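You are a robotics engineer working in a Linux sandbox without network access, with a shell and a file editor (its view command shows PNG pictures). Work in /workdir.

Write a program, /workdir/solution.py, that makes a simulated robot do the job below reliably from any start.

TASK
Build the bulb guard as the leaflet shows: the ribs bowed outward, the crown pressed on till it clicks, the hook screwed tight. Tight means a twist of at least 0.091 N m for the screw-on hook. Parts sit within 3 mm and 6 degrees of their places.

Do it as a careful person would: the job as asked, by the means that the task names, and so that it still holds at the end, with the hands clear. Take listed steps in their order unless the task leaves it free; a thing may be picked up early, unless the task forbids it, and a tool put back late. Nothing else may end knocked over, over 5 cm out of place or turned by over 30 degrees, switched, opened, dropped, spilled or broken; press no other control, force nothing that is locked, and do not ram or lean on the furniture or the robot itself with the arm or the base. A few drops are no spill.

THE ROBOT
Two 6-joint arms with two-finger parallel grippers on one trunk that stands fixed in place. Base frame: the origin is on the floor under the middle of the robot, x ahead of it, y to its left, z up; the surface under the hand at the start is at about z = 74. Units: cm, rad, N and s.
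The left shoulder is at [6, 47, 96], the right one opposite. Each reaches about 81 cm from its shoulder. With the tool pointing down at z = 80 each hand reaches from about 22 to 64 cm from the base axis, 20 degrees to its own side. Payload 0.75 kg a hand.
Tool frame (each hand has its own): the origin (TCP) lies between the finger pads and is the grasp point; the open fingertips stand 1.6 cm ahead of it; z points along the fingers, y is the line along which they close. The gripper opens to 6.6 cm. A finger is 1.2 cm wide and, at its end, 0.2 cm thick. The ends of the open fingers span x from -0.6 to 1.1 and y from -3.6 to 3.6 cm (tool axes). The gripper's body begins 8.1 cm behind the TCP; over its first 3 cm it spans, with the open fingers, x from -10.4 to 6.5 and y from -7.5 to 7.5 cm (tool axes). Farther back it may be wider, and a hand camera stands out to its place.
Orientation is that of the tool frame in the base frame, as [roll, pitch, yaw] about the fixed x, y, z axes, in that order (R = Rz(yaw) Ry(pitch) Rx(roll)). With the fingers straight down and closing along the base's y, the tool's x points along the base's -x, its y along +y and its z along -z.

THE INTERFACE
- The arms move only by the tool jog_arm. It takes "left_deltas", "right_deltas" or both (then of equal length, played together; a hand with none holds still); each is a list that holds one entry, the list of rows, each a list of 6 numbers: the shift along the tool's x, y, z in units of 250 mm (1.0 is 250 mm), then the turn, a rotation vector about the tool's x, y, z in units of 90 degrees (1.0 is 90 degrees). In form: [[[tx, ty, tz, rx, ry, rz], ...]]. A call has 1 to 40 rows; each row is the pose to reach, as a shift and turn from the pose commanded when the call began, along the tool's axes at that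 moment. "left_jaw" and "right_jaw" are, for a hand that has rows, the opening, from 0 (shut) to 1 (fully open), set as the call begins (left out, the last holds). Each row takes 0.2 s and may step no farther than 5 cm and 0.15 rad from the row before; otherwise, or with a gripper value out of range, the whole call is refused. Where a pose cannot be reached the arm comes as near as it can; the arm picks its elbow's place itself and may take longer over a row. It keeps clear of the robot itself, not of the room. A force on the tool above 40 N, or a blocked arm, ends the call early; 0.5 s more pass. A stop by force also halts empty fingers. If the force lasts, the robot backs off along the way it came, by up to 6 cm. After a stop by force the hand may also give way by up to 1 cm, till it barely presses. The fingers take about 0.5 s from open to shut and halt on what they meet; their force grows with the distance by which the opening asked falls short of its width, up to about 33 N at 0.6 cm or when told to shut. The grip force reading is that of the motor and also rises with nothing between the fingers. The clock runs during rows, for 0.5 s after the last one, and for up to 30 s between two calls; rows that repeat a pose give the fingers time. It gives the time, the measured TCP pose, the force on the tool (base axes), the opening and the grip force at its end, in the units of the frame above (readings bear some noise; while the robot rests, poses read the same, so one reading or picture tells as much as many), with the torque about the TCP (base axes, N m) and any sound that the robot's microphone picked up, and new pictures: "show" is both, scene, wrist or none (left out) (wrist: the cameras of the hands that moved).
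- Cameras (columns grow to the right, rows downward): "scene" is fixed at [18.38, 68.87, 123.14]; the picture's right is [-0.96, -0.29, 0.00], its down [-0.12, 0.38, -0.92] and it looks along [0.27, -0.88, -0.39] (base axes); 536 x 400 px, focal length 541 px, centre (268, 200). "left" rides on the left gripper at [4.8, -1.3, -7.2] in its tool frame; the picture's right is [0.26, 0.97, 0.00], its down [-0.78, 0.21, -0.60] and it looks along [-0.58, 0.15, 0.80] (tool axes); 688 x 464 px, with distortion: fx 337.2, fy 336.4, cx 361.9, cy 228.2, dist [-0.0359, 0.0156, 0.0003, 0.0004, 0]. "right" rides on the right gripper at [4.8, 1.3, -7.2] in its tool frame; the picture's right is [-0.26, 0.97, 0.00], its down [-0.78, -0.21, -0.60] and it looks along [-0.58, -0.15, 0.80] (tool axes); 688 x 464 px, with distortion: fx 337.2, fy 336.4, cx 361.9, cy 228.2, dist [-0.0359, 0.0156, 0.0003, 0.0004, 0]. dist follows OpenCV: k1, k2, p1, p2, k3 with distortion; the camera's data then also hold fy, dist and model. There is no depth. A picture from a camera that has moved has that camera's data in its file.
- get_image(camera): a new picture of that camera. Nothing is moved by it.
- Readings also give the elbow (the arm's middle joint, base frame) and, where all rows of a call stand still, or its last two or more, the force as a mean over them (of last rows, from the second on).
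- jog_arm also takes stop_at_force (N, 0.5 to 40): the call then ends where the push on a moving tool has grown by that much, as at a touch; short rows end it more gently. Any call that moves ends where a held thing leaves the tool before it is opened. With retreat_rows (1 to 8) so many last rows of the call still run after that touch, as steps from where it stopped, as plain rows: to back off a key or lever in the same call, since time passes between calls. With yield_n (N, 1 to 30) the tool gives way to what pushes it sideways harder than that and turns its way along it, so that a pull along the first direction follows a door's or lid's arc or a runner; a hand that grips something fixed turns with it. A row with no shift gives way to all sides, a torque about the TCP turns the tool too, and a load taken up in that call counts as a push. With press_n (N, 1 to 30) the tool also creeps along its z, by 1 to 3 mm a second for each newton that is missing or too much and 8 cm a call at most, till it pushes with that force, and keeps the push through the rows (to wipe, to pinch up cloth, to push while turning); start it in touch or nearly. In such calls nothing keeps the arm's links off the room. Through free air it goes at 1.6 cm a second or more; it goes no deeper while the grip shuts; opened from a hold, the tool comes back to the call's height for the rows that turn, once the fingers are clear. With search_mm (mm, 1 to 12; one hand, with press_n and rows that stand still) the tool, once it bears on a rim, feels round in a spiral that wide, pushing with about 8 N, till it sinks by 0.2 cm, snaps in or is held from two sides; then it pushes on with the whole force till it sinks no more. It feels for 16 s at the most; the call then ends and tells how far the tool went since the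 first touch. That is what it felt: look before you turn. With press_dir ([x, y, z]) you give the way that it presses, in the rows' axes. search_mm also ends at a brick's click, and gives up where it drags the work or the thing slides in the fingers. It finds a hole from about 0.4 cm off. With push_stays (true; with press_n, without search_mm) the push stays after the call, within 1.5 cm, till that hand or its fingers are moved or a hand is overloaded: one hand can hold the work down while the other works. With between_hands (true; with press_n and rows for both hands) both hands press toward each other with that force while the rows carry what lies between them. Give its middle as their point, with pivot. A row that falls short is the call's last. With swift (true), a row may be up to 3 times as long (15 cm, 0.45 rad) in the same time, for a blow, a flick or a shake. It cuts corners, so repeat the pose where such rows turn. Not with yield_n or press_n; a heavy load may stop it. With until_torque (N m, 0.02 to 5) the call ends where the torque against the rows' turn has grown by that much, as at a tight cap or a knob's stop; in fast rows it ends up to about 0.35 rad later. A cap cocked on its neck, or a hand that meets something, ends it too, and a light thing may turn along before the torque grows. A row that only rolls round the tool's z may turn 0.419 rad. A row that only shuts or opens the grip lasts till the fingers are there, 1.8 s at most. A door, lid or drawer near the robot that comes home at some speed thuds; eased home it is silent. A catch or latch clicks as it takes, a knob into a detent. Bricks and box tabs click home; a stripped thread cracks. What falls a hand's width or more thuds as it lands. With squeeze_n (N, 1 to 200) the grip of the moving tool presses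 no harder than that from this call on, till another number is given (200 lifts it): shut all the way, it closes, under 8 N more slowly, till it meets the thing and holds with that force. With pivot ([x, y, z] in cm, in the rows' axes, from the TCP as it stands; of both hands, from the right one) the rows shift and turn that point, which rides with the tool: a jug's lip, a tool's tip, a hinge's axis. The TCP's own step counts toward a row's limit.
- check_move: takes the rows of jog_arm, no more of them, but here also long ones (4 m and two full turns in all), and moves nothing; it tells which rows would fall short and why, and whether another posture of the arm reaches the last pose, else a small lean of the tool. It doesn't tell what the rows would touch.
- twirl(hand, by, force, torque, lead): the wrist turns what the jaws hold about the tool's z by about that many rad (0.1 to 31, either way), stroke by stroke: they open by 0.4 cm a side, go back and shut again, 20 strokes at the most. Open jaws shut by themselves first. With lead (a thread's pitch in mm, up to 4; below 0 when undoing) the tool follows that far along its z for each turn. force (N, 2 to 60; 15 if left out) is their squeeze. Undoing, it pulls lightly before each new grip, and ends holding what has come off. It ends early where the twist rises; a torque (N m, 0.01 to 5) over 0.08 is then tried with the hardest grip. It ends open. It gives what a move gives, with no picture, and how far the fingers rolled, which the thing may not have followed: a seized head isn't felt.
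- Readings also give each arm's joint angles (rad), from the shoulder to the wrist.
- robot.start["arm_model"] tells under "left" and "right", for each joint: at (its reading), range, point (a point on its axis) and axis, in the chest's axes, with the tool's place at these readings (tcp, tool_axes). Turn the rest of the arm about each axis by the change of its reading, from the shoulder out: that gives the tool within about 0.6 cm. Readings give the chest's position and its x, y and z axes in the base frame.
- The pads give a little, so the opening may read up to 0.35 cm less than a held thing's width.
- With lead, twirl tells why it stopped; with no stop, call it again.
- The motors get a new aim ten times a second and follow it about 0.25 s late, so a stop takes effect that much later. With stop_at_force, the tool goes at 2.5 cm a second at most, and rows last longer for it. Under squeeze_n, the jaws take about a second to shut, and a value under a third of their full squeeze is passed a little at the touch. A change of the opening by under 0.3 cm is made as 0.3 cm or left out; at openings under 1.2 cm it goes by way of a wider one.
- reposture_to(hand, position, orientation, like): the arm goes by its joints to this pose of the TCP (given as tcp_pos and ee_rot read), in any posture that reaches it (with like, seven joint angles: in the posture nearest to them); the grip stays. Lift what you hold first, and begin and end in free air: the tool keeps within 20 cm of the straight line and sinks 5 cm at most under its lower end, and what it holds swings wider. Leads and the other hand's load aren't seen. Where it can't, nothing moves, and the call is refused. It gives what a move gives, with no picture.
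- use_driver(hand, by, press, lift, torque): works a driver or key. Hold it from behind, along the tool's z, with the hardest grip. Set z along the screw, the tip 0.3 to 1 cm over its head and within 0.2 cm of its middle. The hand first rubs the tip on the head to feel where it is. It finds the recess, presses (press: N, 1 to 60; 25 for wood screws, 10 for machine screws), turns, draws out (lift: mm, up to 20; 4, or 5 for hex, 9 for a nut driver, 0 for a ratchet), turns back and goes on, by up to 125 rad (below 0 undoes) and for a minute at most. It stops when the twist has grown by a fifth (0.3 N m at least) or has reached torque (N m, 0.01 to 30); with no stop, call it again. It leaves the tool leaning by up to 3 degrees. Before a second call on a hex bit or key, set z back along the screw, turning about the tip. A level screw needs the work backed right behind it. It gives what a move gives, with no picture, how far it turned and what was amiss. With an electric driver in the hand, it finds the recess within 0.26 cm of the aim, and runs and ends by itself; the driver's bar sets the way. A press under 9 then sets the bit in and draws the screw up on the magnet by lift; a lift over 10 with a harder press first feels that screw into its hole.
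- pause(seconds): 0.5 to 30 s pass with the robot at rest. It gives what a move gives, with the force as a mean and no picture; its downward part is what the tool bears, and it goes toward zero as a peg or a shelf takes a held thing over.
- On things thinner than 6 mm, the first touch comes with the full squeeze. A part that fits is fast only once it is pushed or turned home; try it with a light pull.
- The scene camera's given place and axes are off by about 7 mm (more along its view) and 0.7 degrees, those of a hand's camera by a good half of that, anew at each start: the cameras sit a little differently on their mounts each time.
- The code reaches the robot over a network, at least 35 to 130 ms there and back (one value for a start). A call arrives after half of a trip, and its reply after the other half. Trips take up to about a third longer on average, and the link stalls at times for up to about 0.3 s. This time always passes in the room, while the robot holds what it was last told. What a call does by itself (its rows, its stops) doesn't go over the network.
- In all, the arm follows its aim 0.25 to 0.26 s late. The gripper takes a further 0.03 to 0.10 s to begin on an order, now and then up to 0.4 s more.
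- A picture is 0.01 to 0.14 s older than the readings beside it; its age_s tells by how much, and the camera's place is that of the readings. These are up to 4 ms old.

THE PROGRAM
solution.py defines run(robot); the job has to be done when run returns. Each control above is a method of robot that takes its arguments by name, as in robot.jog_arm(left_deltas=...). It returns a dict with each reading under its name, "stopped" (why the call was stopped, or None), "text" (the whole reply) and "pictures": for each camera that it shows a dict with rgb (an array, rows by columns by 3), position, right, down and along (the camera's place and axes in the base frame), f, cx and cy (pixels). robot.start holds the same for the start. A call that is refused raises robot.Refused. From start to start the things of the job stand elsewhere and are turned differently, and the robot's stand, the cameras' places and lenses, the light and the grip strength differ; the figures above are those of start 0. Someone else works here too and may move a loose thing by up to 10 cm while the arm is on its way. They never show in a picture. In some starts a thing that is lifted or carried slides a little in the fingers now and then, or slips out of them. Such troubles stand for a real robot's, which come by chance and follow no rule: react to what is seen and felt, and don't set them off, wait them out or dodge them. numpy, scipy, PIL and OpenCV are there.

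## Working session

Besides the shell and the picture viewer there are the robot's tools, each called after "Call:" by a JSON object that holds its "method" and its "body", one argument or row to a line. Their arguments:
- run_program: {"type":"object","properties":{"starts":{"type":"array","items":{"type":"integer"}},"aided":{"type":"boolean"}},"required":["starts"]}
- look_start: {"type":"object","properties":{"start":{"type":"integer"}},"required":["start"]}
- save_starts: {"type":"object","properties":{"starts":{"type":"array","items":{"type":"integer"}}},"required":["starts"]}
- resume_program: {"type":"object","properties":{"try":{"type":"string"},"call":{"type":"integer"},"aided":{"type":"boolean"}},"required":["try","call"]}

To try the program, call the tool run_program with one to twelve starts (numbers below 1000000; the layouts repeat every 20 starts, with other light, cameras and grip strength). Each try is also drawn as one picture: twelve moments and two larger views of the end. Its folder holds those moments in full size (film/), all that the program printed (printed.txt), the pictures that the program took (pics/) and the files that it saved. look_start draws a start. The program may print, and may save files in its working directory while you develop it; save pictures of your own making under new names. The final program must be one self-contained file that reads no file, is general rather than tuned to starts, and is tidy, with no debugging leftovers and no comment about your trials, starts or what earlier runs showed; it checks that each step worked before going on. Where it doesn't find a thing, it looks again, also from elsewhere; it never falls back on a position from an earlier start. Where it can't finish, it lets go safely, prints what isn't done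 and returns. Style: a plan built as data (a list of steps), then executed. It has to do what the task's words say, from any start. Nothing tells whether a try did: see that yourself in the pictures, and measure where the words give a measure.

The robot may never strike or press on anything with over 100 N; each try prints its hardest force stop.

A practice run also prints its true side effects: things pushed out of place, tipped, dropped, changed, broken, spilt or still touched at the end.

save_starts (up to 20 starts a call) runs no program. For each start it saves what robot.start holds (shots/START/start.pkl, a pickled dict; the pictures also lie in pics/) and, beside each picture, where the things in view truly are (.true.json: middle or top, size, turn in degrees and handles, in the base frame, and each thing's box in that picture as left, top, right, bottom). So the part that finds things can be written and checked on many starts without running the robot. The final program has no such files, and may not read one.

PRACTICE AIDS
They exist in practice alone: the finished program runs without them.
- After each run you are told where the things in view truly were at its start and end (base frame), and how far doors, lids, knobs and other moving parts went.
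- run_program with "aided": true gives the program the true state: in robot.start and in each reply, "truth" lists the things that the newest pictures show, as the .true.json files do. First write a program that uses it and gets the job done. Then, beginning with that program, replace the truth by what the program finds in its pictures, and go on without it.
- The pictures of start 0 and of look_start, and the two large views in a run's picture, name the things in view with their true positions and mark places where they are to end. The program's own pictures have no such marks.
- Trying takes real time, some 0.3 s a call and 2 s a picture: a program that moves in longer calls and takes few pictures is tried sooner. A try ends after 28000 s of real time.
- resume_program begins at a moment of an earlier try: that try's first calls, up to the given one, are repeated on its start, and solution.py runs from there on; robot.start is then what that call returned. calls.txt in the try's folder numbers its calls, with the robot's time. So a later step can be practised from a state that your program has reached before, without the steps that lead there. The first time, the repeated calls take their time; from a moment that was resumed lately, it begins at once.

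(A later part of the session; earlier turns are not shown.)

```bash
cd /workdir && ls && wc -l src/*.py && cat src/a_geometry.py
```

```text
__pycache__
an1.py
an2.py
an3.py
ba.pkl
ba.py
build.py
core.py
dbg.py
dev.py
dev2.py
fing.pkl
fing.py
kin.py
mont.py
my
pics
plot.py
rp.sh
runs
shapes.py
shots
solution.py
src
start0
t1.py
t2.py
t3.py
t4.py
vis.py
zoom.py
  237 src/a_geometry.py
  166 src/b_pictures.py
  246 src/c_belief.py
  130 src/d_arm.py
  158 src/e_cell.py
  107 src/f_job.py
 1044 total
import itertools

import cv2
import numpy as np
from scipy.spatial import cKDTree
from scipy.spatial.transform import Rotation

# ---------------------------------------------------------------- poses (cm, rad)

DEG = np.pi / 180
DOWN = np.diag([-1.0, 1.0, -1.0])


def skew(w):
    return np.array([[0, -w[2], w[1]], [w[2], 0, -w[0]], [-w[1], w[0], 0]], float)


def rotation(w):
    angle, k = np.linalg.norm(w), skew(w)
    if angle < 1e-9:
        return np.eye(3) + k
    return np.eye(3) + np.sin(angle) / angle * k + (1 - np.cos(angle)) / angle**2 * k @ k


def pose(turn=None, at=(0, 0, 0)):
    m = np.eye(4)
    m[:3, 3] = at
    if turn is not None:
        m[:3, :3] = turn
    return m


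def shift(x=0.0, y=0.0, z=0.0):
    return pose(None, (x, y, z))


def about(axis, degrees):
    return pose(rotation(np.eye(3)["xyz".index(axis)] * degrees * DEG))


def inverse(m):
    return pose(m[:3, :3].T, -m[:3, :3].T @ m[:3, 3])


def twist(x):
    return pose(rotation(x[3:]), x[:3])


def untwist(m):
    return np.r_[m[:3, 3], Rotation.from_matrix(m[:3, :3]).as_rotvec()]


def adjoint(m):
    turn = m[:3, :3]
    return np.block([[turn, skew(m[:3, 3]) @ turn], [np.zeros((3, 3)), turn]])


def apply(m, points):
    return np.asarray(points, float) @ m[:3, :3].T + m[:3, 3]


def squared_up(axes):
    u, _, v = np.linalg.svd(np.array(axes, float).T)
    return u @ v


def between(a, b, t):
    step = untwist(inverse(a) @ b)
    return a @ twist(step * t)


def heading(m):
    return np.arctan2(m[1, 0], m[0, 0]) / DEG


def tilt(m):
    return np.arccos(np.clip(m[2, 2], -1, 1)) / DEG


def wrapped(degrees, period=360):
    return (degrees + period / 2) % period - period / 2


def spread(xy=0.0, z=0.0, tip=0.0, yaw=0.0):
    """Standard deviations of a pose, from cm and degrees."""
    return np.array([xy, xy, z, tip * DEG, tip * DEG, yaw * DEG])


# ---------------------------------------------------------------- shapes of the parts

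WOOD, BLOCK, ORANGE, GREY, BLACK, FINGER, HOLE, INK, ROOM = range(9)


class Mesh:
    """Quad surfaces, each a grid of rings with one paint, and flat marks drawn on them."""

    def __init__(self, surfaces, marks=(), floor=False):
        verts, faces, paint, edges = [], [], [], []
        for grid, colour in surfaces:
            rows, cols = grid.shape[:2]
            i, j = [a.ravel() for a in np.indices((rows - 1, cols))]
            k = (j + 1) % cols
            quads = np.c_[i * cols + j, i * cols + k, (i + 1) * cols + k, (i + 1) * cols + j]
            quads += sum(map(len, verts))
            face = i * cols + j + len(paint)
            edges.append(np.c_[quads[:, 1], quads[:, 2], face, face - j + k])
            edges.append(np.c_[quads[:, 2], quads[:, 3], face, face + cols][i < rows - 2])
            verts.append(grid.reshape(-1, 3))
            faces.append(quads)
            paint += [colour] * len(quads)
        self.verts, self.faces, self.edges = np.vstack(verts), np.vstack(faces), np.vstack(edges)
        self.paint, self.floor = np.array(paint), floor
        corners = self.verts[self.faces]
        normal = np.cross(corners[:, 2] - corners[:, 0], corners[:, 3] - corners[:, 1])
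        self.normal = normal / (np.linalg.norm(normal, axis=1)[:, None] + 1e-12)
        self.centre = corners.mean(1)
        self.sharp = (self.normal[self.edges[:, 2]] * self.normal[self.edges[:, 3]]).sum(1) < 0.6
        self.starts = np.vstack([self.verts[self.edges[:, 0]]] + [p for p, _ in marks])
        self.ends = np.vstack([self.verts[self.edges[:, 1]]] + [np.roll(p, -1, 0) for p, _ in marks])
        self.edge_paint = np.concatenate([self.paint[self.edges[:, 2]]] + [[c] * len(p) for p, c in marks])
        along = np.vstack([self.starts + t * (self.ends - self.starts) for t in (0, 0.25, 0.5, 0.75)])
        self.cloud = along[np.unique(np.round(along / 0.6), axis=0, return_index=True)[1]]


def circle(radius, z, n=40):
    angle = np.arange(n) * 2 * np.pi / n
    radius = radius * (1 + (np.pi / n) ** 2 / 3)
    return np.c_[radius * np.cos(angle), radius * np.sin(angle), np.full(n, z)]


def lathe(profile, n=40):
    return np.array([circle(radius, z, n) for radius, z in profile])


def rect(x0, x1, y0, y1, z):
    return np.array([[x0, y0, z], [x1, y0, z], [x1, y1, z], [x0, y1, z]], float)


def capped(rings):
    first, last = [np.tile(ring.mean(0), (len(ring), 1)) for ring in (rings[0], rings[-1])]
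    return np.array([first, *rings, last])


def box(x0, x1, y0, y1, z0, z1):
    return capped([rect(x0, x1, y0, y1, z0), rect(x0, x1, y0, y1, z1)])


def sweep(path, section):
    """A section (across, y) drawn along a path in the x-z plane."""
    path = np.array(path, float)
    way = np.diff(path, axis=0)
    way /= np.linalg.norm(way, axis=1)[:, None]
    mitre = np.vstack([way[:1], way[:-1] + way[1:], way[-1:]])
    mitre /= (mitre * np.vstack([way, way[-1:]])).sum(1)[:, None]
    return capped([np.c_[p[0] + section[:, 0] * u[1], section[:, 1], p[1] - section[:, 0] * u[0]]
                   for p, u in zip(path, mitre)])


def rounded(path, cut):
    path = np.array(path, float)
    out = [path[0]]
    for a, b, c in zip(path, path[1:], path[2:]):
        p, q = [b + (end - b) / np.linalg.norm(end - b) * cut for end in (a, c)]
        out += [(1 - t) ** 2 * p + 2 * t * (1 - t) * b + t * t * q for t in (0, 0.33, 0.67, 1)]
    return out + [path[-1]]


TIP = np.array([0.36, 0.0, 1.68])  # midway between the fingertips, in the tool frame
BOARD_HALF = (15.5, 37.0)
HOLDERS = [(-6.0, 20.5), (-6.0, 26.7), (-6.0, 32.9), (-7.0, -20.5), (-7.0, -26.7), (-7.0, -32.9)]
COLLAR_TOP, SLOT_RADIUS = 1.6, 3.0
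RIB_LINE = [(0, 0), (0, 2.67), (2.2, 5.5), (2.2, 9.45), (0.48, 11.96), (0.48, 13.8)]


def board_mesh():
    xs, ys = np.linspace(-1, 1, 7) * BOARD_HALF[0], np.linspace(-1, 1, 14) * BOARD_HALF[1]
    rim = np.array([(x, ys[0]) for x in xs[:-1]] + [(xs[-1], y) for y in ys[:-1]]
                   + [(x, ys[-1]) for x in xs[:0:-1]] + [(xs[0], y) for y in ys[:0:-1]])
    levels = [(0, -2.1), (1, -2.1)] + [(scale, 0) for scale in (1, 0.8, 0.6, 0.4, 0.2, 0)]
    rings = np.array([np.c_[rim * scale, np.full(len(rim), z)] for scale, z in levels])
    return Mesh([(rings, WOOD)], [(circle(4.655, 0, 48), INK)], floor=True)


def finger_mesh(opening):
    """Both fingers: the tapering tips, and behind them a rough hull that only hides things."""
    surfaces = []
    for side in (1, -1):
        rings = []
        for back in (7.0, 5.3, 3.6, 1.8, 0.0):
            y = sorted(side * (opening / 2 + d) for d in (0.01 + 0.095 * back, 0.18 + 0.441 * back))
            rings.append(rect(-0.14 - 0.355 * back, 0.86 + 0.196 * back, *y, 1.68 - back))
        surfaces.append((capped(rings), FINGER))
        y = sorted(side * (opening / 2 + d) for d in (0.5, 3.7))
        surfaces.append((box(-2.6, 2.4, *y, -6.0, -4.2), ROOM))
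    return Mesh(surfaces)


SLOT_MARKS = [(apply(about("z", 60 * k), rect(2.735, 3.275, -0.52, 0.52, COLLAR_TOP)), HOLE) for k in range(6)]
HOOK_LINE = [(0, 1.4), (0, 2.3)] + [(1.405 * np.cos(a), 3.79 + 1.405 * np.sin(a))
                                    for a in np.linspace(-50, 195, 10) * DEG]
MESHES = {
    "board": board_mesh(),
    "holders": Mesh([(box(x - 0.97, x + 0.97, y - 1.215, y + 1.215, 0, 1.2), BLOCK) for x, y in HOLDERS]),
    "collar": Mesh([(lathe([(2.1, 0.8), (2.1, 0), (3.9, 0), (3.9, 1.6), (2.1, 1.6), (2.1, 0.8)]), ORANGE)],
                   SLOT_MARKS),
    "bush": Mesh([(lathe([(1.7, 1), (1.7, 0), (2.05, 0), (2.05, 1.2), (2.5, 1.2), (2.5, 1.43), (2.04, 1.43),
                          (2.04, 2.47), (1.7, 2.47), (1.7, 1)], 32), BLACK)]),
    "rib": Mesh([(sweep(rounded(RIB_LINE, 0.8), rect(-0.223, 0.223, -0.5, 0.5, 0)), GREY),
                 (box(2.42, 2.92, -0.5, 0.5, 6.43, 6.775), GREY)]),
    "hoop": Mesh([(lathe([(5.55, 0.7), (5.55, 0), (5.93, 0), (5.93, 1.38), (5.55, 1.38), (5.55, 0.7)], 48),
                   ORANGE)]),
    "crown": Mesh([(lathe([(0, 0), (4.27, 0), (4.27, 1.25), (2.7, 1.25), (1.19, 1.25)]), ORANGE),
                   (lathe([(1.19, 1.25), (1.19, 2.53), (0.32, 2.53), (0.32, 3.33), (0, 3.33)], 20), ORANGE)]),
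    "hook": Mesh([(lathe([(0, 0), (1.3, 0), (1.3, 1.2), (0.7, 1.4), (0, 1.4)], 24), BLACK),
                  (sweep(HOOK_LINE, circle(0.27, 0, 10)), BLACK)]),
}


def round_probes(paint, inner, outer, top):
    return paint, circle(inner, top, 16), np.array([circle(outer, z, 16) for z in (0, top)])


def board_probes():
    sides = [(x * BOARD_HALF[0], y, 0, x, 0, 0) for x in (1, -1) for y in np.linspace(-33, 33, 12)]
    ends = [(x, y * BOARD_HALF[1], 0, 0, y, 0) for y in (1, -1) for x in np.linspace(-12, 12, 9)]
    rim, outward = np.hsplit(np.array(sides + ends), 2)
    return WOOD, rim - 1.5 * outward, np.array([rim + 1.5 * outward - [0, 0, z] for z in (0, 2.1)])


# For searching: a paint, points on the thing, and for each of them two points beside it.
PROBES = {"board": board_probes(), "collar": round_probes(ORANGE, 3.4, 4.6, 1.6),
          "bush": round_probes(BLACK, 1.85, 3.1, 2.0), "hoop": round_probes(ORANGE, 5.74, 6.7, 1.0),
          "crown": round_probes(ORANGE, 3.7, 5.0, 1.25), "hook": round_probes(BLACK, 0.8, 2.0, 1.2)}


def kind(name):
    return name.split()[0]
```

```bash
cd /workdir && cat src/b_pictures.py src/c_belief.py
```

```text
# ---------------------------------------------------------------- pictures


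def soft(x):
    return 0.5 + 0.5 * np.tanh(x)


def sample(image, pixels):
    pixels = np.asarray(pixels, np.float32)
    return cv2.remap(image, pixels[..., 0], pixels[..., 1], cv2.INTER_LINEAR, borderMode=cv2.BORDER_REPLICATE)


class Picture:
    """An undistorted picture with one soft mask for each paint, judged against the board's wood."""

    def __init__(self, data, camera):
        rgb = np.ascontiguousarray(data["rgb"])
        self.camera = camera
        self.size = np.array(rgb.shape[1::-1])
        self.focal = np.array([data["f"], data.get("fy", data["f"])])
        self.centre = np.array([data["cx"], data["cy"]])
        self.read = pose(squared_up([data["right"], data["down"], data["along"]]), data["position"])
        if "dist" in data:
            lens = np.array([[self.focal[0], 0, self.centre[0]], [0, self.focal[1], self.centre[1]], [0, 0, 1]])
            maps = cv2.initUndistortRectifyMap(lens, np.array(data["dist"], float), None, lens,
                                               tuple(self.size.tolist()), cv2.CV_32FC1)
            rgb = cv2.remap(rgb, *maps, cv2.INTER_CUBIC, borderMode=cv2.BORDER_REPLICATE)
        self.rgb = cv2.GaussianBlur(rgb.astype(np.float32), (0, 0), 0.6)
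        log = np.log(self.rgb + 6)
        red, blue, light = log[..., 0] - log[..., 1], log[..., 2] - log[..., 1], np.log(self.rgb.mean(2) + 6)
        wood = (red > 0.05) & (red < 0.32) & (blue < -0.22) & (blue > -0.55) & (light > 4.3)
        red, blue, light = [a - np.float32(np.median(a[wood]) if wood.sum() > 2000 else usual)
                            for a, usual in ((red, 0.18), (blue, -0.34), (light, 5.0))]
        lit = soft((light + 1.0) / 0.15)
        dark = soft((2 * np.maximum(blue - 0.05, 0) - light - 0.95) / 0.25) * soft((0.25 - red) / 0.08)
        grey = soft((blue - 0.17) / 0.07) * soft((red + 0.35) / 0.04) * soft((-red - 0.05) / 0.06) * lit
        self.light, self.bluish = light, soft((blue - red - 0.25) / 0.15)
        self.masks = {
            ORANGE: soft((red - 0.23) / 0.07) * soft((light + 1.3) / 0.15),
            WOOD: soft((0.09 - red) / 0.04) * soft((red + 0.15) / 0.05) * soft((0.17 - blue) / 0.06) * lit,
            BLOCK: soft((red - 0.08) / 0.04) * soft((0.3 - red) / 0.05),
            HOLE: soft((-light - 0.6) / 0.25) * soft((red - 0.1) / 0.08),
            GREY: grey, BLACK: np.maximum(dark, grey), FINGER: dark}

    def pixels(self, points):
        return points[..., :2] / np.maximum(points[..., 2:], 0.5) * self.focal + self.centre

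    def seek(self, outline, reach):
        """Looks along each outline sample's normal for its edge; stores where it is and how clear."""
        steps = np.arange(-reach - 3, reach + 3.01, 0.5)
        lines = outline["pixel"][:, None] + steps[:, None] * outline["normal"][:, None]
        rgb = sample(self.rgb, lines)
        slope = np.linalg.norm(rgb[:, 2:] - rgb[:, :-2], axis=2)[:, 4:-4]
        steps, score = steps[5:-5], np.zeros_like(slope)
        for paint in np.unique(outline["paint"]):
            rows = (outline["paint"] == paint) & ~outline["plain"]
            if rows.any() and paint == INK:
                light = sample(self.light, lines[rows])
                score[rows] = (np.minimum(light[:, :-10], light[:, 10:]) - light[:, 5:-5]) / 0.25
                slope[rows] = ((light[:, :-10] + light[:, 10:]) / 2 - light[:, 5:-5]) * 100
            elif rows.any():
                for image in [self.masks[paint]] + [self.bluish] * (paint in (GREY, BLACK)):
                    mask = sample(image, lines[rows])
                    drop = (mask[:, :-10] + mask[:, 2:-8] - mask[:, 10:] - mask[:, 8:-2]) / 2
                    score[rows] = np.maximum(score[rows], drop)
        if reach <= 3:
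            score[outline["plain"]] = 0.6
        slope = np.maximum(slope, 0)
        peak = np.zeros(slope.shape, bool)
        peak[:, 1:-1] = (slope[:, 1:-1] >= slope[:, :-2]) & (slope[:, 1:-1] > slope[:, 2:])
        merit = np.clip(score, 0, 1) * slope / (slope + 8) * peak / (1 + 0.5 * (steps / reach) ** 2)
        row, best = np.arange(len(merit)), np.clip(merit.argmax(1), 1, len(steps) - 2)
        a, b, c = slope[row, best - 1], slope[row, best], slope[row, best + 1]
        offset = steps[best] + 0.5 * np.clip(0.5 * (a - c) / np.minimum(a - 2 * b + c, -1e-6), -0.5, 0.5)
        outline["hit"] = outline["pixel"] + offset[:, None] * outline["normal"]
        outline["weight"] = (np.clip((score[row, best] - 0.2) / 0.3, 0, 1) * np.clip((b - 3) / 10, 0, 1)
                             * peak[row, best] * np.where(outline["plain"], 0.4, 1))

    def motion(self, outline, placed):
        """How far each sample moves along its normal for a twist of the thing in the camera's frame."""
        points = apply(placed, outline["point"])
        across = outline["normal"] * self.focal / points[:, 2:]
        gradient = np.c_[across, -(across * points[:, :2]).sum(1) / points[:, 2]]
        return np.c_[gradient, np.cross(points, gradient)]

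    def misfit(self, outline, placed):
        return ((self.pixels(apply(placed, outline["point"])) - outline["hit"]) * outline["normal"]).sum(1)

    def best_shift(self, outlines, span):
        """The shift in pixels that best lays the outlines on their paints."""
        steps = np.arange(-span, span + 1, 2.0)
        shifts = np.array(list(itertools.product(steps, steps)))
        total = np.zeros(len(shifts))
        for outline in outlines:
            for paint in set(outline["paint"][~outline["plain"]]) - {INK}:
                rows = np.flatnonzero((outline["paint"] == paint) & ~outline["plain"])
                worth = min(len(rows), np.sqrt(60 * len(rows)))
                rows = rows[::max(1, len(rows) // 100)]
                mask = cv2.GaussianBlur(self.masks[paint], (0, 0), 1.5)
                for side in (1, -1):
                    spots = outline["pixel"][rows] - side * 3 * outline["normal"][rows]
                    total += side * worth * sample(mask, spots + shifts[:, None]).mean(1)
        return shifts[np.argmax(total / (1 + 0.2 * (shifts**2).sum(1) / span**2))]


class Render:
    """Which face each pixel would show, for things given as name: (mesh, pose in the camera's frame)."""

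    def __init__(self, picture, things):
        self.picture, self.things, self.front = picture, things, {}
        quads, order, normals, centres, owners, paints = [], [], [], [], [], []
        for number, (name, (mesh, placed)) in enumerate(things.items()):
            verts, centre = apply(placed, mesh.verts), apply(placed, mesh.centre)
            normal = mesh.normal @ placed[:3, :3].T
            self.front[name] = (normal * centre).sum(1) < 0
            quad = picture.pixels(verts)[mesh.faces]
            shown = (self.front[name] & (verts[mesh.faces][..., 2].min(1) > 1.0)
                     & (quad.max(1) > 0).all(1) & (quad.min(1) < picture.size).all(1))
            quads.append(quad[shown])
            order.append(np.linalg.norm(centre[shown], axis=1) + 1e3 * mesh.floor)
            normals.append(normal[shown])
            centres.append(centre[shown])
            owners.append(np.full(shown.sum(), number))
            paints.append(mesh.paint[shown])
        self.normal, self.centre = np.vstack(normals + [[0, 0, -1]]), np.vstack(centres + [[0, 0, 1e4]])
        self.owner, self.paint = np.concatenate(owners + [[-1]]), np.concatenate(paints + [[ROOM]])
        self.faces = np.full(picture.size[::-1], -1, np.int32)
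        quads = np.round(np.vstack(quads) * 8).astype(np.int32)
        for face in np.argsort(-np.concatenate(order)).tolist():
            cv2.fillConvexPoly(self.faces, quads[face], face, 8, 3)

    def face_at(self, pixels):
        x, y = np.clip(np.round(pixels).astype(int), 0, self.picture.size - 1).T
        return self.faces[y, x]

    def outline(self, name):
        """Samples, 3 pixels apart, of the thing's edges that nothing hides."""
        (mesh, placed), picture = self.things[name], self.picture
        one, other = self.front[name][mesh.edges[:, 2]], self.front[name][mesh.edges[:, 3]]
        marks = apply(placed, mesh.starts[len(one):]) @ placed[:3, 2] < 0
        chosen = np.flatnonzero(np.r_[(one != other) | (one & other & mesh.sharp), marks]
                                & (mesh.edge_paint != ROOM))
        a, b = apply(placed, mesh.starts[chosen]), apply(placed, mesh.ends[chosen])
        run = picture.pixels(b) - picture.pixels(a)
        length = np.linalg.norm(run, axis=1) * (a[:, 2] > 1) * (b[:, 2] > 1)
        travelled = np.arange(1.5, length.sum(), 3.0)
        k = np.searchsorted(np.cumsum(length), travelled)
        share = (1 - (np.cumsum(length)[k] - travelled) / length[k])[:, None]
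        edge, point = chosen[k], a[k] + share * (b[k] - a[k])
        pixel = picture.pixels(point)
        outward = np.r_[np.where(one, 1.0, -1.0), np.ones(len(marks))][edge]
        normal = np.c_[-run[k, 1], run[k, 0]] * (outward / length[k])[:, None]
        seen = (pixel > 4).all(1) & (pixel < picture.size - 5).all(1)
        for aside in (-1.5, 0.0, 2.0):
            face = self.face_at(pixel + aside * normal)
            plane, height = (self.centre[face] * self.normal[face]).sum(1), (point * self.normal[face]).sum(1)
            behind = (1 - plane / np.minimum(height, -1e-6)) * np.linalg.norm(point, axis=1) > 0.3
            own = (self.owner[face] == list(self.things).index(name)) & (height - plane > -0.06)
            seen &= ~behind | own
        paint, ground = mesh.edge_paint[edge], self.paint[self.face_at(pixel + 2.5 * normal)]
        plain = (np.r_[one & other, np.zeros(len(marks), bool)][edge] | (ground == paint)
                 | (np.isin(ground, (BLACK, FINGER)) & np.isin(paint, (BLACK, FINGER))))
        point = mesh.starts[edge] + share * (mesh.ends[edge] - mesh.starts[edge])
        seen &= (paint != FINGER) | (~plain & (point[:, 2] > -1.5))
        samples = dict(point=point, pixel=pixel, normal=normal, paint=paint, plain=plain)
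        return {key: value[seen] for key, value in samples.items()}
# ---------------------------------------------------------------- what is known about arms and parts

HANDS = ("left", "right")
JOINTS = [0, 1, 3, 4, 5, 6]
WOBBLE = spread(0.15, 0.15, 0.25, 0.25)


class Chain:
    """An arm's kinematics."""

    def __init__(self, model, chest):
        self.zero, self.limits = np.array(model["at"])[JOINTS], np.array(model["range"])[JOINTS]
        self.points = np.array(model["point"])[JOINTS] + chest
        self.axes = np.array(model["axis"])[JOINTS]
        self.axes /= np.linalg.norm(self.axes, axis=1)[:, None]
        self.tool = pose(squared_up(model["tool_axes"]), np.add(model["tcp"], chest))

    def links(self, q):
        """The tool's pose, and each joint's axis and a point on it."""
        turn, at, axes, points = np.eye(3), np.zeros(3), [], []
        for axis, point, angle in zip(self.axes, self.points, q - self.zero):
            axes.append(turn @ axis)
            points.append(turn @ point + at)
            turn = turn @ rotation(axis * angle)
            at = points[-1] - turn @ point
        return pose(turn, at) @ self.tool, np.array(axes), np.array(points)

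    def forward(self, q):
        return self.links(q)[0]

    def solve(self, goal, q):
        """The joint angles near q that give this pose, and by how much they miss it."""
        scale = np.array([1, 1, 1, 20, 20, 20.0])
        for _ in range(30):
            tool, axes, points = self.links(q)
            turn = Rotation.from_matrix(goal[:3, :3] @ tool[:3, :3].T).as_rotvec()
            error = np.r_[goal[:3, 3] - tool[:3, 3], turn] * scale
            if np.linalg.norm(error) < 1e-3:
                break
            slope = np.c_[np.cross(axes, tool[:3, 3] - points), axes].T * scale[:, None]
            step = np.linalg.solve(slope.T @ slope + 0.05 * np.eye(6), slope.T @ error)
            q = q + step / max(1, np.abs(step).max() / 0.4)
            q = np.r_[np.clip(q, *self.limits.T)[:5], wrapped(q[5], 2 * np.pi)]
        return q, np.linalg.norm(error)


class Belief:
    """A tree of frames with one joint covariance (a Kalman filter).

    "left joints" holds that arm's encoder offsets, "left" is its true tool frame and carries
    "left camera" and whatever the hand holds.
    """

    def __init__(self, chains):
        self.chains, self.angles, self.opening = chains, {}, {}
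        self.parent, self.local, self.block, self.cov = {}, {}, {}, np.zeros((0, 0))
        self.missing = set()
        for hand in HANDS:
            self.put(hand + " joints", None, np.zeros(6), np.full(6, 2.5 * DEG))
            self.put(hand, hand + " joints", np.eye(4), WOBBLE)

    def put(self, name, parent, local, sigma):
        """Sets a frame afresh, forgetting what was known of it."""
        if name not in self.block:
            self.block[name] = slice(len(self.cov), len(self.cov) + 6)
            self.cov = np.pad(self.cov, (0, 6))
        block = self.block[name]
        self.parent[name], self.local[name] = parent, local
        self.cov[block], self.cov[:, block] = 0, 0
        self.loosen(name, sigma)
        self.missing.discard(name)

    def snapshot(self):
        return dict(self.parent), dict(self.local), dict(self.block), self.cov.copy(), set(self.missing)

    def restore(self, snapshot):
        self.parent, self.local, self.block, self.cov, self.missing = [part.copy() for part in snapshot]

    def things(self):
        return [name for name in self.local if kind(name) in MESHES and name not in self.missing]

    def rides_on(self, name, carrier):
        return name is not None and (name == carrier or self.rides_on(self.parent[name], carrier))

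    def loosen(self, name, sigma):
        self.cov[self.block[name], self.block[name]] += np.diag(np.square(sigma))

    def where(self, name, seen_from=None):
        if seen_from is not None:
            return inverse(self.where(seen_from)) @ self.where(name)
        if name is None:
            return np.eye(4)
        if name.endswith("joints"):
            return self.chains[kind(name)].forward(self.angles[kind(name)] + self.local[name])
        return self.where(self.parent[name]) @ self.local[name]

    def slope(self, name):
        """The frame's twist in the base frame for a change of each unknown."""
        if name is None:
            return np.zeros((6, len(self.cov)))
        slope = self.slope(self.parent[name])
        if name.endswith("joints"):
            _, axes, points = self.chains[kind(name)].links(self.angles[kind(name)] + self.local[name])
            slope[:, self.block[name]] = np.c_[np.cross(points, axes), axes].T
        else:
            slope[:, self.block[name]] = adjoint(self.where(name))
        return slope

    def relative_slope(self, name, other):
        return adjoint(inverse(self.where(name))) @ (self.slope(name) - self.slope(other))

    def doubt(self, name, other):
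        slope = self.relative_slope(name, other)
        return np.sqrt(np.abs(np.diag(slope @ self.cov @ slope.T)))

    def attach(self, name, parent, sigma):
        """From now on the frame moves with another parent."""
        change = np.eye(len(self.cov))
        change[self.block[name]] = self.relative_slope(name, parent)
        self.cov = change @ self.cov @ change.T
        self.local[name], self.parent[name] = self.where(name, parent), parent
        self.loosen(name, sigma)

    def moved(self, hand, angles):
        """New encoder readings: the part of the arm's error that depends on posture fades with travel."""
        travel = np.abs(angles - self.angles.get(hand, angles)) @ [1, 1, 1, 0.7, 0.7, 0.3]
        self.angles[hand] = angles
        keep, block = np.exp(-travel / 0.6), self.block[hand]
        self.local[hand] = twist(untwist(self.local[hand]) * keep)
        self.cov[block] *= keep
        self.cov[:, block] *= keep
        self.loosen(hand, WOBBLE * np.sqrt(1 - keep**2))
        self.loosen(hand + " joints", np.full(6, 0.05 * DEG * np.sqrt(travel)))

    def step_from(self, origin, step):
        for name, block in self.block.items():
            self.local[name] = (origin[name] + step[block] if name.endswith("joints")
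                                else origin[name] @ twist(step[block]))

    def insist(self, name, other, wanted, sigma):
        """Takes in that the frame has this pose in the other one; an infinite sigma leaves an axis free."""
        rows = np.isfinite(sigma)
        slope = self.relative_slope(name, other)[rows]
        error = untwist(inverse(self.where(name, other)) @ wanted)[rows]
        gain = self.cov @ slope.T @ np.linalg.inv(slope @ self.cov @ slope.T + np.diag(sigma[rows] ** 2))
        self.step_from(dict(self.local), gain @ error)
        self.cov = self.cov - gain @ slope @ self.cov

    def render(self, picture, without=()):
        view = inverse(self.where(picture.camera))
        meshes = {name: MESHES[kind(name)] for name in self.things()}
        meshes.update({hand: finger_mesh(self.opening[hand]) for hand in HANDS})
        return Render(picture, {name: (mesh, view @ self.where(name))
                                for name, mesh in meshes.items() if name not in without})

    def outlines(self, picture, without=()):
        render = self.render(picture, without)
        other_hand = [hand for hand in HANDS if hand != kind(picture.camera)]
        found = {name: render.outline(name) for name in render.things if name not in other_hand}
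        return {name: outline for name, outline in found.items() if len(outline["point"]) >= 6}

    def unhidden(self, picture, name):
        """How many outline samples the thing would have with nothing before it."""
        alone = Render(picture, {name: (MESHES[kind(name)], self.where(name, picture.camera))})
        return max(12, np.sum(~alone.outline(name)["plain"]))

    def pixel_slope(self, picture, name, outline):
        view = inverse(self.where(picture.camera))
        placed = view @ self.where(name)
        return picture.motion(outline, placed) @ adjoint(view) @ (self.slope(name) - self.slope(picture.camera))

    def align(self, picture, names, without, span):
        """A rough first step: shifts these things' outlines together onto their paints."""
        outlines = {name: o for name, o in self.outlines(picture, without).items() if name in names}
        if not outlines:
            return np.zeros(len(self.cov))
        offset = picture.best_shift(outlines.values(), span)
        slope = np.vstack([self.pixel_slope(picture, name, o) for name, o in outlines.items()])
        wanted = np.concatenate([o["normal"] @ offset for o in outlines.values()])
        worth = 3 / len(wanted)
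        return self.cov @ np.linalg.solve(np.eye(len(self.cov)) + worth * slope.T @ slope @ self.cov,
                                          worth * slope.T @ wanted)

    def fit(self, pictures, without=(), rough=()):
        """Lays the models' edges on the pictures' edges.

        Returns for each thing in view the share of its outline that was found, and the outline's length.
        """
        origin, step, unit = dict(self.local), np.zeros(len(self.cov)), np.eye(len(self.cov))
        for picture, (names, span) in itertools.product(pictures, rough):
            step += self.align(picture, names, without, span)
            self.step_from(origin, step)
        widest = {}
        for narrowing in (1.0, 0.65, 0.4, 0.22, 0.0, 0.0):
            if narrowing and widest and max(widest.values()) * narrowing < 2.5:
                continue
            evidence = []
            for picture in pictures:
                for name, outline in self.outlines(picture, without).items():
                    if (picture, name) not in widest:
                        slope = self.pixel_slope(picture, name, outline)
                        widest[picture, name] = np.clip(3.5 * np.sqrt(((slope @ self.cov) * slope).sum(1).max()), 4, 16)
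                    reach = max(2, round(widest[picture, name] * narrowing))
                    picture.seek(outline, reach)
                    evidence.append((picture, name, outline, reach, self.pixel_slope(picture, name, outline)))
            for tightening in (2, 3, 5):
                information, pull = np.zeros_like(unit), np.zeros(len(unit))
                for picture, name, outline, reach, slope in evidence:
                    scale = max(reach / tightening, 0.5)
                    misfit = outline["misfit"] = picture.misfit(outline, self.where(name, picture.camera))
                    weight = 0.5 * outline["weight"] / (1 + (misfit / scale) ** 2 / 2) ** 2 / max(scale, 1) ** 2
                    weight *= min(1, np.sqrt(100 / len(weight)))
                    information += slope.T @ (slope * weight[:, None])
                    pull -= slope.T @ (weight * misfit)
                cov = np.linalg.solve(unit + self.cov @ information, self.cov)
                step = cov @ (pull + information @ step)
                self.step_from(origin, step)
        self.cov = (cov + cov.T) / 2
        tally = {}
        for _, name, outline, _, _ in evidence:
            found = (np.abs(outline["misfit"]) < 1.2) & (outline["weight"] > 0.15)
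            tally[name] = np.r_[tally.get(name, []), found[~outline["plain"]]]
        return {name: (found.mean(), len(found)) for name, found in tally.items() if len(found)}

    def scan(self, picture, name, stances, xs, ys):
        """Tries the thing in each stance all over a grid in its parent's frame; returns the best poses."""
        paint, inside, outside = PROBES[kind(name)]
        view = self.where(self.parent[name], picture.camera)
        known = self.render(picture, without=[n for n in self.local if self.rides_on(n, name)])
        owners = [k for k, n in enumerate(known.things) if n != "board"]
        clear = np.pad(~np.isin(known.owner, owners)[known.faces][1:-1, 1:-1], 1).astype(np.float32)
        mask = cv2.GaussianBlur(picture.masks[paint], (0, 0), 1.0) * clear
        spots = np.array([(x, y, 0) for x in xs for y in ys])
        offsets = (spots @ view[:3, :3].T).astype(np.float32)[:, None]
        scores = []
        for stance in stances:
            inner, outer = [picture.pixels(apply(view @ stance, p).astype(np.float32) + offsets)
                            for p in (inside, outside.reshape(-1, 3))]
            around = sample(mask, outer).reshape(len(spots), 2, -1).min(1) + 1 - sample(clear, outer[:, :len(inside)])
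            scores.append((sample(mask, inner) * (1 - np.minimum(around, 1))).mean(1))
        scores, best = np.array(scores), []
        for _ in range(3):
            stance, spot = np.unravel_index(scores.argmax(), scores.shape)
            best.append((scores[stance, spot], shift(*spots[spot]) @ stances[stance]))
            scores[:, np.linalg.norm(spots - spots[spot], axis=1) < 2.5] = 0
        return best
```

```bash
cd /workdir && cat src/d_arm.py src/e_cell.py
```

```text
# ---------------------------------------------------------------- moving an arm

# How far each motor's aim has to lead its joint before the joint follows, going up and going down.
LEAD = {1: np.array([3, -1, -1, 2, 8, 3]) * 1e-3, -1: np.array([-3, -36, -13, -2, -7, -3]) * 1e-3}
LEARNING = np.array([0.6, 0.7, 0.4, 0.5, 0.4, 0.5])
FULL_OPENING = 6.6


class Trouble(Exception):
    """A step did not go as planned."""


class Arm:
    """Moves one arm by its joints, leading each of them by its own friction and sag."""

    def __init__(self, cell, hand):
        self.cell, self.belief, self.hand = cell, cell.belief, hand
        self.chain, self.camera = cell.belief.chains[hand], hand + " camera"
        self.lead = {way: lead.copy() for way, lead in LEAD.items()}
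        self.aim = self.angles.copy()

    @property
    def angles(self):
        return self.belief.angles[self.hand]

    @property
    def opening(self):
        return self.belief.opening[self.hand]

    @property
    def tool(self):
        return self.belief.where(self.hand)

    def joints_for(self, goal, near=None):
        """The encoder angles that put the true tool at the goal, or None where it is out of reach."""
        offsets = self.belief.local[self.hand + " joints"]
        near = self.angles if near is None else near
        q, miss = self.chain.solve(goal @ inverse(self.belief.local[self.hand]), near + offsets)
        return q - offsets if miss < 0.02 and self.room(q - offsets) > 0 else None

    def room(self, q):
        """How much reach is left (cm), or the like for the joint that is nearest to its end."""
        points = self.chain.links(q)[2]
        stretch = np.linalg.norm(points[[2, 4]] - points[[1, 2]], axis=1).sum() - np.linalg.norm(points[4] - points[1])
        ends = np.minimum(q - self.chain.limits[:, 0], self.chain.limits[:, 1] - q)
        return min(stretch - 0.5, 10 * (ends.min() - 0.06), 10 * (abs(q[4]) - 0.15))

    def tool_at(self, q):
        return self.chain.forward(q + self.belief.local[self.hand + " joints"]) @ self.belief.local[self.hand]

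    def send(self, aims, opening=None, **options):
        origin = inverse(self.chain.forward(self.aim))
        rows = [(untwist(origin @ self.chain.forward(q)) / [25, 25, 25, *[np.pi / 2] * 3]).tolist() for q in aims]
        options[self.hand + "_deltas"] = [rows]
        if opening is not None:
            options[self.hand + "_jaw"] = float(np.clip(opening / FULL_OPENING, 0, 1))
        reply = self.cell.call("jog_arm", **options)
        self.aim = aims[-1]
        if reply["stopped"] or "press_n" in options:
            self.aim = self.angles + (self.lead[1] + self.lead[-1]) / 2
        return reply

    def follow(self, path, pace=2.0, free=True, least=3e-4, **options):
        """Runs through these joint angles; in free air it also learns each joint's lead."""
        aims, last, middle = [self.aim], self.angles, (self.lead[1] + self.lead[-1]) / 2
        for q in path:
            way = np.sign(q - last) * (np.abs(q - last) > least)
            lead = np.where(way > 0, self.lead[1], np.where(way < 0, self.lead[-1], middle))
            q = np.where(way != 0, q, last)
            for aim, longest in ((last + 0.85 * lead + 0.15 * middle, 4.0), (q + lead, pace))[len(aims) > 1:]:
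                step = untwist(inverse(self.chain.forward(aims[-1])) @ self.chain.forward(aim))
                count = max(np.linalg.norm(step[:3]) / longest, np.abs(aim - aims[-1]).sum() / 0.14, 1e-6)
                aims += list(np.linspace(aims[-1], aim, int(np.ceil(count)) + 1)[1:])
            last = q
        for first in range(1, len(aims), 40):
            reply = self.send(aims[first:first + 40], **options)
            if reply["stopped"]:
                raise Trouble(f"the {self.hand} arm was stopped: {reply['stopped']}")
        if free:
            for sign, lead in self.lead.items():
                learnt = np.clip(self.aim - self.angles, LEAD[sign] - 0.035, LEAD[sign] + 0.035)
                lead[way == sign] += LEARNING[way == sign] * (learnt - lead)[way == sign]
        return reply

    def line_to(self, goal, spacing=1.5):
        """Joint angles along the straight way from here to the goal."""
        here, path = self.tool, [self.angles]
        step = untwist(inverse(here) @ goal)
        count = int(max(np.linalg.norm(step[:3]) / spacing, np.linalg.norm(step[3:]) / 0.15)) + 1
        for t in np.arange(1, count + 1) / count:
            path.append(self.joints_for(between(here, goal, t), path[-1]))
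            if path[-1] is None:
                raise Trouble(f"the {self.hand} arm cannot reach {np.round(goal[:3, 3])}")
        return path[1:]

    def move(self, goal, **options):
        return self.follow(self.line_to(goal), **options)

    def settle(self, goal, point=(0, 0, 0), within=0.05, tries=5):
        """Brings a point of the tool to its place at the goal with the three big joints alone."""
        target = apply(goal, point)
        for _ in range(tries):
            at = apply(self.tool, point)
            if np.linalg.norm(target - at) < within:
                return True
            _, axes, points = self.chain.links(self.angles + self.belief.local[self.hand + " joints"])
            step = np.linalg.solve(np.cross(axes, at - points)[:3].T, target - at)
            self.follow([self.angles + np.r_[step, 0, 0, 0]], pace=0.5)
        return np.linalg.norm(target - apply(self.tool, point)) < within

    def grip(self, opening, rows=3, **options):
        """Sets the jaws (cm) while the joints rest in the middle of their friction."""
        rest = self.angles + (self.lead[1] + self.lead[-1]) / 2
        return self.send([rest] * rows, opening, **options)

    def reposture(self, q):
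        """Goes to these angles by an absolute order, which also makes the motors' aim known again."""
        aim = q + (self.lead[1] + self.lead[-1]) / 2
        goal = self.chain.forward(aim)
        self.cell.call("reposture_to", hand=self.hand, position=goal[:3, 3].tolist(),
                       orientation=Rotation.from_matrix(goal[:3, :3]).as_euler("xyz").tolist(),
                       like=np.insert(aim, 2, 0).tolist())
        self.aim = aim


def upright(at, yaw=0.0, lean=0.0, toward=None):
    """A tool pose that points down; its tip is swung by lean toward an azimuth (by default the yaw)."""
    toward = yaw if toward is None else toward
    swing = about("z", toward) @ about("y", -lean) @ about("z", yaw - toward)
    return shift(*at) @ swing @ pose(DOWN)
# ---------------------------------------------------------------- the robot in its cell


TURNS = {"collar": (0, 20, 40), "hook": range(0, 360, 45)}
LEAFLET = np.array(list(itertools.product([0], np.arange(-36, 37, 2.0), np.arange(0, 29, 2.0))))
LEAFLET[:, 0] = 18.5 + 0.4 * LEAFLET[:, 2]
HAND_BOXES = np.array([[[-4.0, -7.5, -16], [4.0, 7.5, -8.1]], [[-10.4, -3.5, -16], [6.5, 3.5, -8.1]],
                       [[3.0, -3.3, -10], [6.8, 3.3, -6.5]], [[-4.0, -4.0, -24], [4.0, 4.0, -16]]])
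HAND_CLOUD = np.vstack([list(itertools.product(*np.linspace(low, high, 6).T)) for low, high in HAND_BOXES]
                       + [finger_mesh(FULL_OPENING).cloud[::6]])
DETOURS = [((0, 0, 0), ())] + sorted(
    (((out * np.cos(a), out * np.sin(a), up), stations) for up in (0, 3, 7, 12, 18) for out in (0, 4, 8, 14)
     for a in np.arange(8 if out else 1) * np.pi / 4 for stations in ((0.5,), (0, 1), (0,), (1,))
     if up or out), key=lambda detour: np.linalg.norm(np.multiply(detour[0], (1.5, 1.5, 1))))


def agreement(seen):
    """How well the things other than the fingers were found, on the whole."""
    shares = np.array([(share, np.sqrt(count)) for name, (share, count) in seen.items() if name not in HANDS])
    return np.average(shares[:, 0], weights=shares[:, 1]) if len(shares) else 0.0


class Obstacles:
    def __init__(self, points, floor, load):
        self.points, self.floor, self.load = points, floor, load
        self.tree = cKDTree(points)

    def for_body(self, tool):
        points = apply(inverse(tool), self.points)[:, None]
        outside = np.maximum(np.maximum(HAND_BOXES[:, 0] - points, points - HAND_BOXES[:, 1]), 0)
        return min(np.sqrt((outside**2).sum(2).min()), apply(tool, HAND_CLOUD[:648])[:, 2].min() - self.floor)

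    def for_fingers(self, tool, opening):
        x, y, z = apply(inverse(tool), self.points).T
        back, across = np.clip(TIP[2] - z, 0, 7), np.abs(y) - opening / 2
        outside = [np.maximum(-0.14 - 0.355 * back - x, x - 0.86 - 0.196 * back),
                   np.maximum(0.08 * back - across, across - 0.2 - 0.42 * back), np.maximum(z - TIP[2], -8.1 - z)]
        return np.linalg.norm(np.maximum(outside, 0), axis=0).min()

    def clearance(self, tool, opening):
        load = apply(tool, np.vstack([self.load, TIP]))
        return min(self.for_body(tool), self.for_fingers(tool, opening), self.tree.query(load)[0].min(),
                   load[:, 2].min() - self.floor)


class Cell:
    def __init__(self, robot):
        self.robot, start = robot, robot.start
        self.belief = Belief({hand: Chain(start["arm_model"][hand], start["chest position"]) for hand in HANDS})
        self.read(start)
        self.arms = {hand: Arm(self, hand) for hand in HANDS}
        self.mounts, self.restlessness, self.pictures, self.seen = {}, {}, [], {}
        for hand in HANDS:
            camera = Picture(start["pictures"][hand], hand + " camera")
            self.mounts[hand] = inverse(self.belief.where(hand)) @ camera.read
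            self.belief.put(hand + " camera", hand, self.mounts[hand], spread(0.3, 0.4, 0.4, 0.4))

    def read(self, reply):
        self.reply = reply
        for hand, chain in self.belief.chains.items():
            tool = pose(Rotation.from_euler("xyz", reply[hand + "_ee_rot"]).as_matrix(), reply[hand + "_tcp_pos"])
            self.belief.moved(hand, chain.solve(tool, np.array(reply[hand + "_joint angles"])[JOINTS])[0])
            self.belief.opening[hand] = reply[hand + "_grip_width"]

    def call(self, control, **arguments):
        reply = getattr(self.robot, control)(**arguments)
        if "left_tcp_pos" in reply:
            self.read(reply)
        return reply

    def picture(self, camera):
        picture = Picture(self.call("get_image", camera=camera)["pictures"][camera], camera + " camera")
        if camera in HANDS:
            tool = picture.read @ inverse(self.mounts[camera])
            self.belief.moved(camera, self.belief.chains[camera].solve(tool, self.belief.angles[camera])[0])
        return picture

    def look(self, *cameras):
        """Updates the belief from new pictures; returns for each thing in view whether it is as believed."""
        self.pictures = [self.picture(camera) for camera in cameras]
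        belief = self.belief
        for name in belief.things():
            belief.loosen(name, self.restlessness.get(name, spread()))
        before = belief.snapshot()
        seen = belief.fit(self.pictures)
        if agreement(seen) < 0.7:
            plain = belief.snapshot()
            belief.restore(before)
            standing = [name for name in belief.things() if belief.rides_on(name, "board")]
            again = belief.fit(self.pictures, rough=[(standing, 40)])
            if agreement(again) > agreement(seen):
                seen = again
            else:
                belief.restore(plain)
        astray = [name for name, (share, count) in seen.items() if share < 0.45 and count >= 12]
        if astray:
            belief.restore(before)
            seen.update(belief.fit(self.pictures, without=astray))
        self.seen = seen
        return {name: share >= 0.45 for name, (share, count) in seen.items() if count >= 12}

    def spot(self, name):
        """Searches the newest picture for a part that stands anywhere on the board."""
        belief, picture = self.belief, self.pictures[0]
        belief.put(name, "board", np.eye(4), spread())
        belief.missing.add(name)
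        before = belief.snapshot()
        grid = [np.arange(-half, half, 0.4) for half in BOARD_HALF]
        for score, place in belief.scan(picture, name, [np.eye(4)], *grid):
            best = (0.7, None)
            for yaw in TURNS.get(name, [0]) if score > 0.5 else []:
                belief.put(name, "board", place @ about("z", yaw), spread(0.5, yaw=15 * (name in TURNS)))
                share, count = belief.fit([picture], rough=[([name], 10)]).get(name, (0, 0))
                if share > best[0] and count >= 0.6 * belief.unhidden(picture, name):
                    best = (share, belief.snapshot())
                belief.restore(before)
            if best[1]:
                belief.restore(best[1])
                return True
        return False

    def obstacles(self, hand, ignore=()):
        belief = self.belief
        names = [name for name in belief.things() if name != "board" and name not in ignore]
        held = [name for name in names if belief.rides_on(name, hand)]
        points = [apply(belief.where(name), MESHES[kind(name)].cloud) for name in names if name not in held]
        points.append(apply(belief.where("board"), LEAFLET))
        points += [apply(belief.where(other), HAND_CLOUD) for other in HANDS if other != hand]
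        load = [apply(belief.where(name, hand), MESHES[kind(name)].cloud[::2]) for name in held]
        return Obstacles(np.vstack(points), belief.where("board")[2, 3], np.vstack(load + [np.zeros((0, 3))]))

    def travel(self, hand, goal, opening=None, pace=2.5):
        """Takes a hand through free air, around whatever stands in the way."""
        arm, room = self.arms[hand], self.obstacles(hand)
        start, end = arm.angles, arm.joints_for(goal)
        if end is None:
            raise Trouble(f"the {hand} arm cannot reach {np.round(goal[:3, 3])}")
        width = max(arm.opening, opening or 0)
        enough = min(2.5, *[0.85 * room.clearance(arm.tool_at(q), width) for q in (start, end)])
        best = (-np.inf, None)
        for offset, stations in DETOURS:
            guesses = [start + t * (end - start) for t in stations]
            way = [start] + [arm.joints_for(shift(*offset) @ arm.tool_at(q), q) for q in guesses] + [end]
            if any(q is None for q in way):
                continue
            least = np.inf
            for q in np.vstack([np.linspace(a, b, int(np.abs(b - a) @ [40, 40, 30, 15, 20, 5]) + 2)[1:]
                                for a, b in zip(way, way[1:])]):
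                least = min(least, room.clearance(arm.tool_at(q), width))
                if least <= best[0]:
                    break
            else:
                best = (least, way[1:])
            if best[0] >= enough:
                break
        if best[0] < min(0.6, enough):
            raise Trouble(f"the {hand} hand has no free way to {np.round(goal[:3, 3])}")
        return arm.follow(best[1], pace=pace, opening=opening)
```

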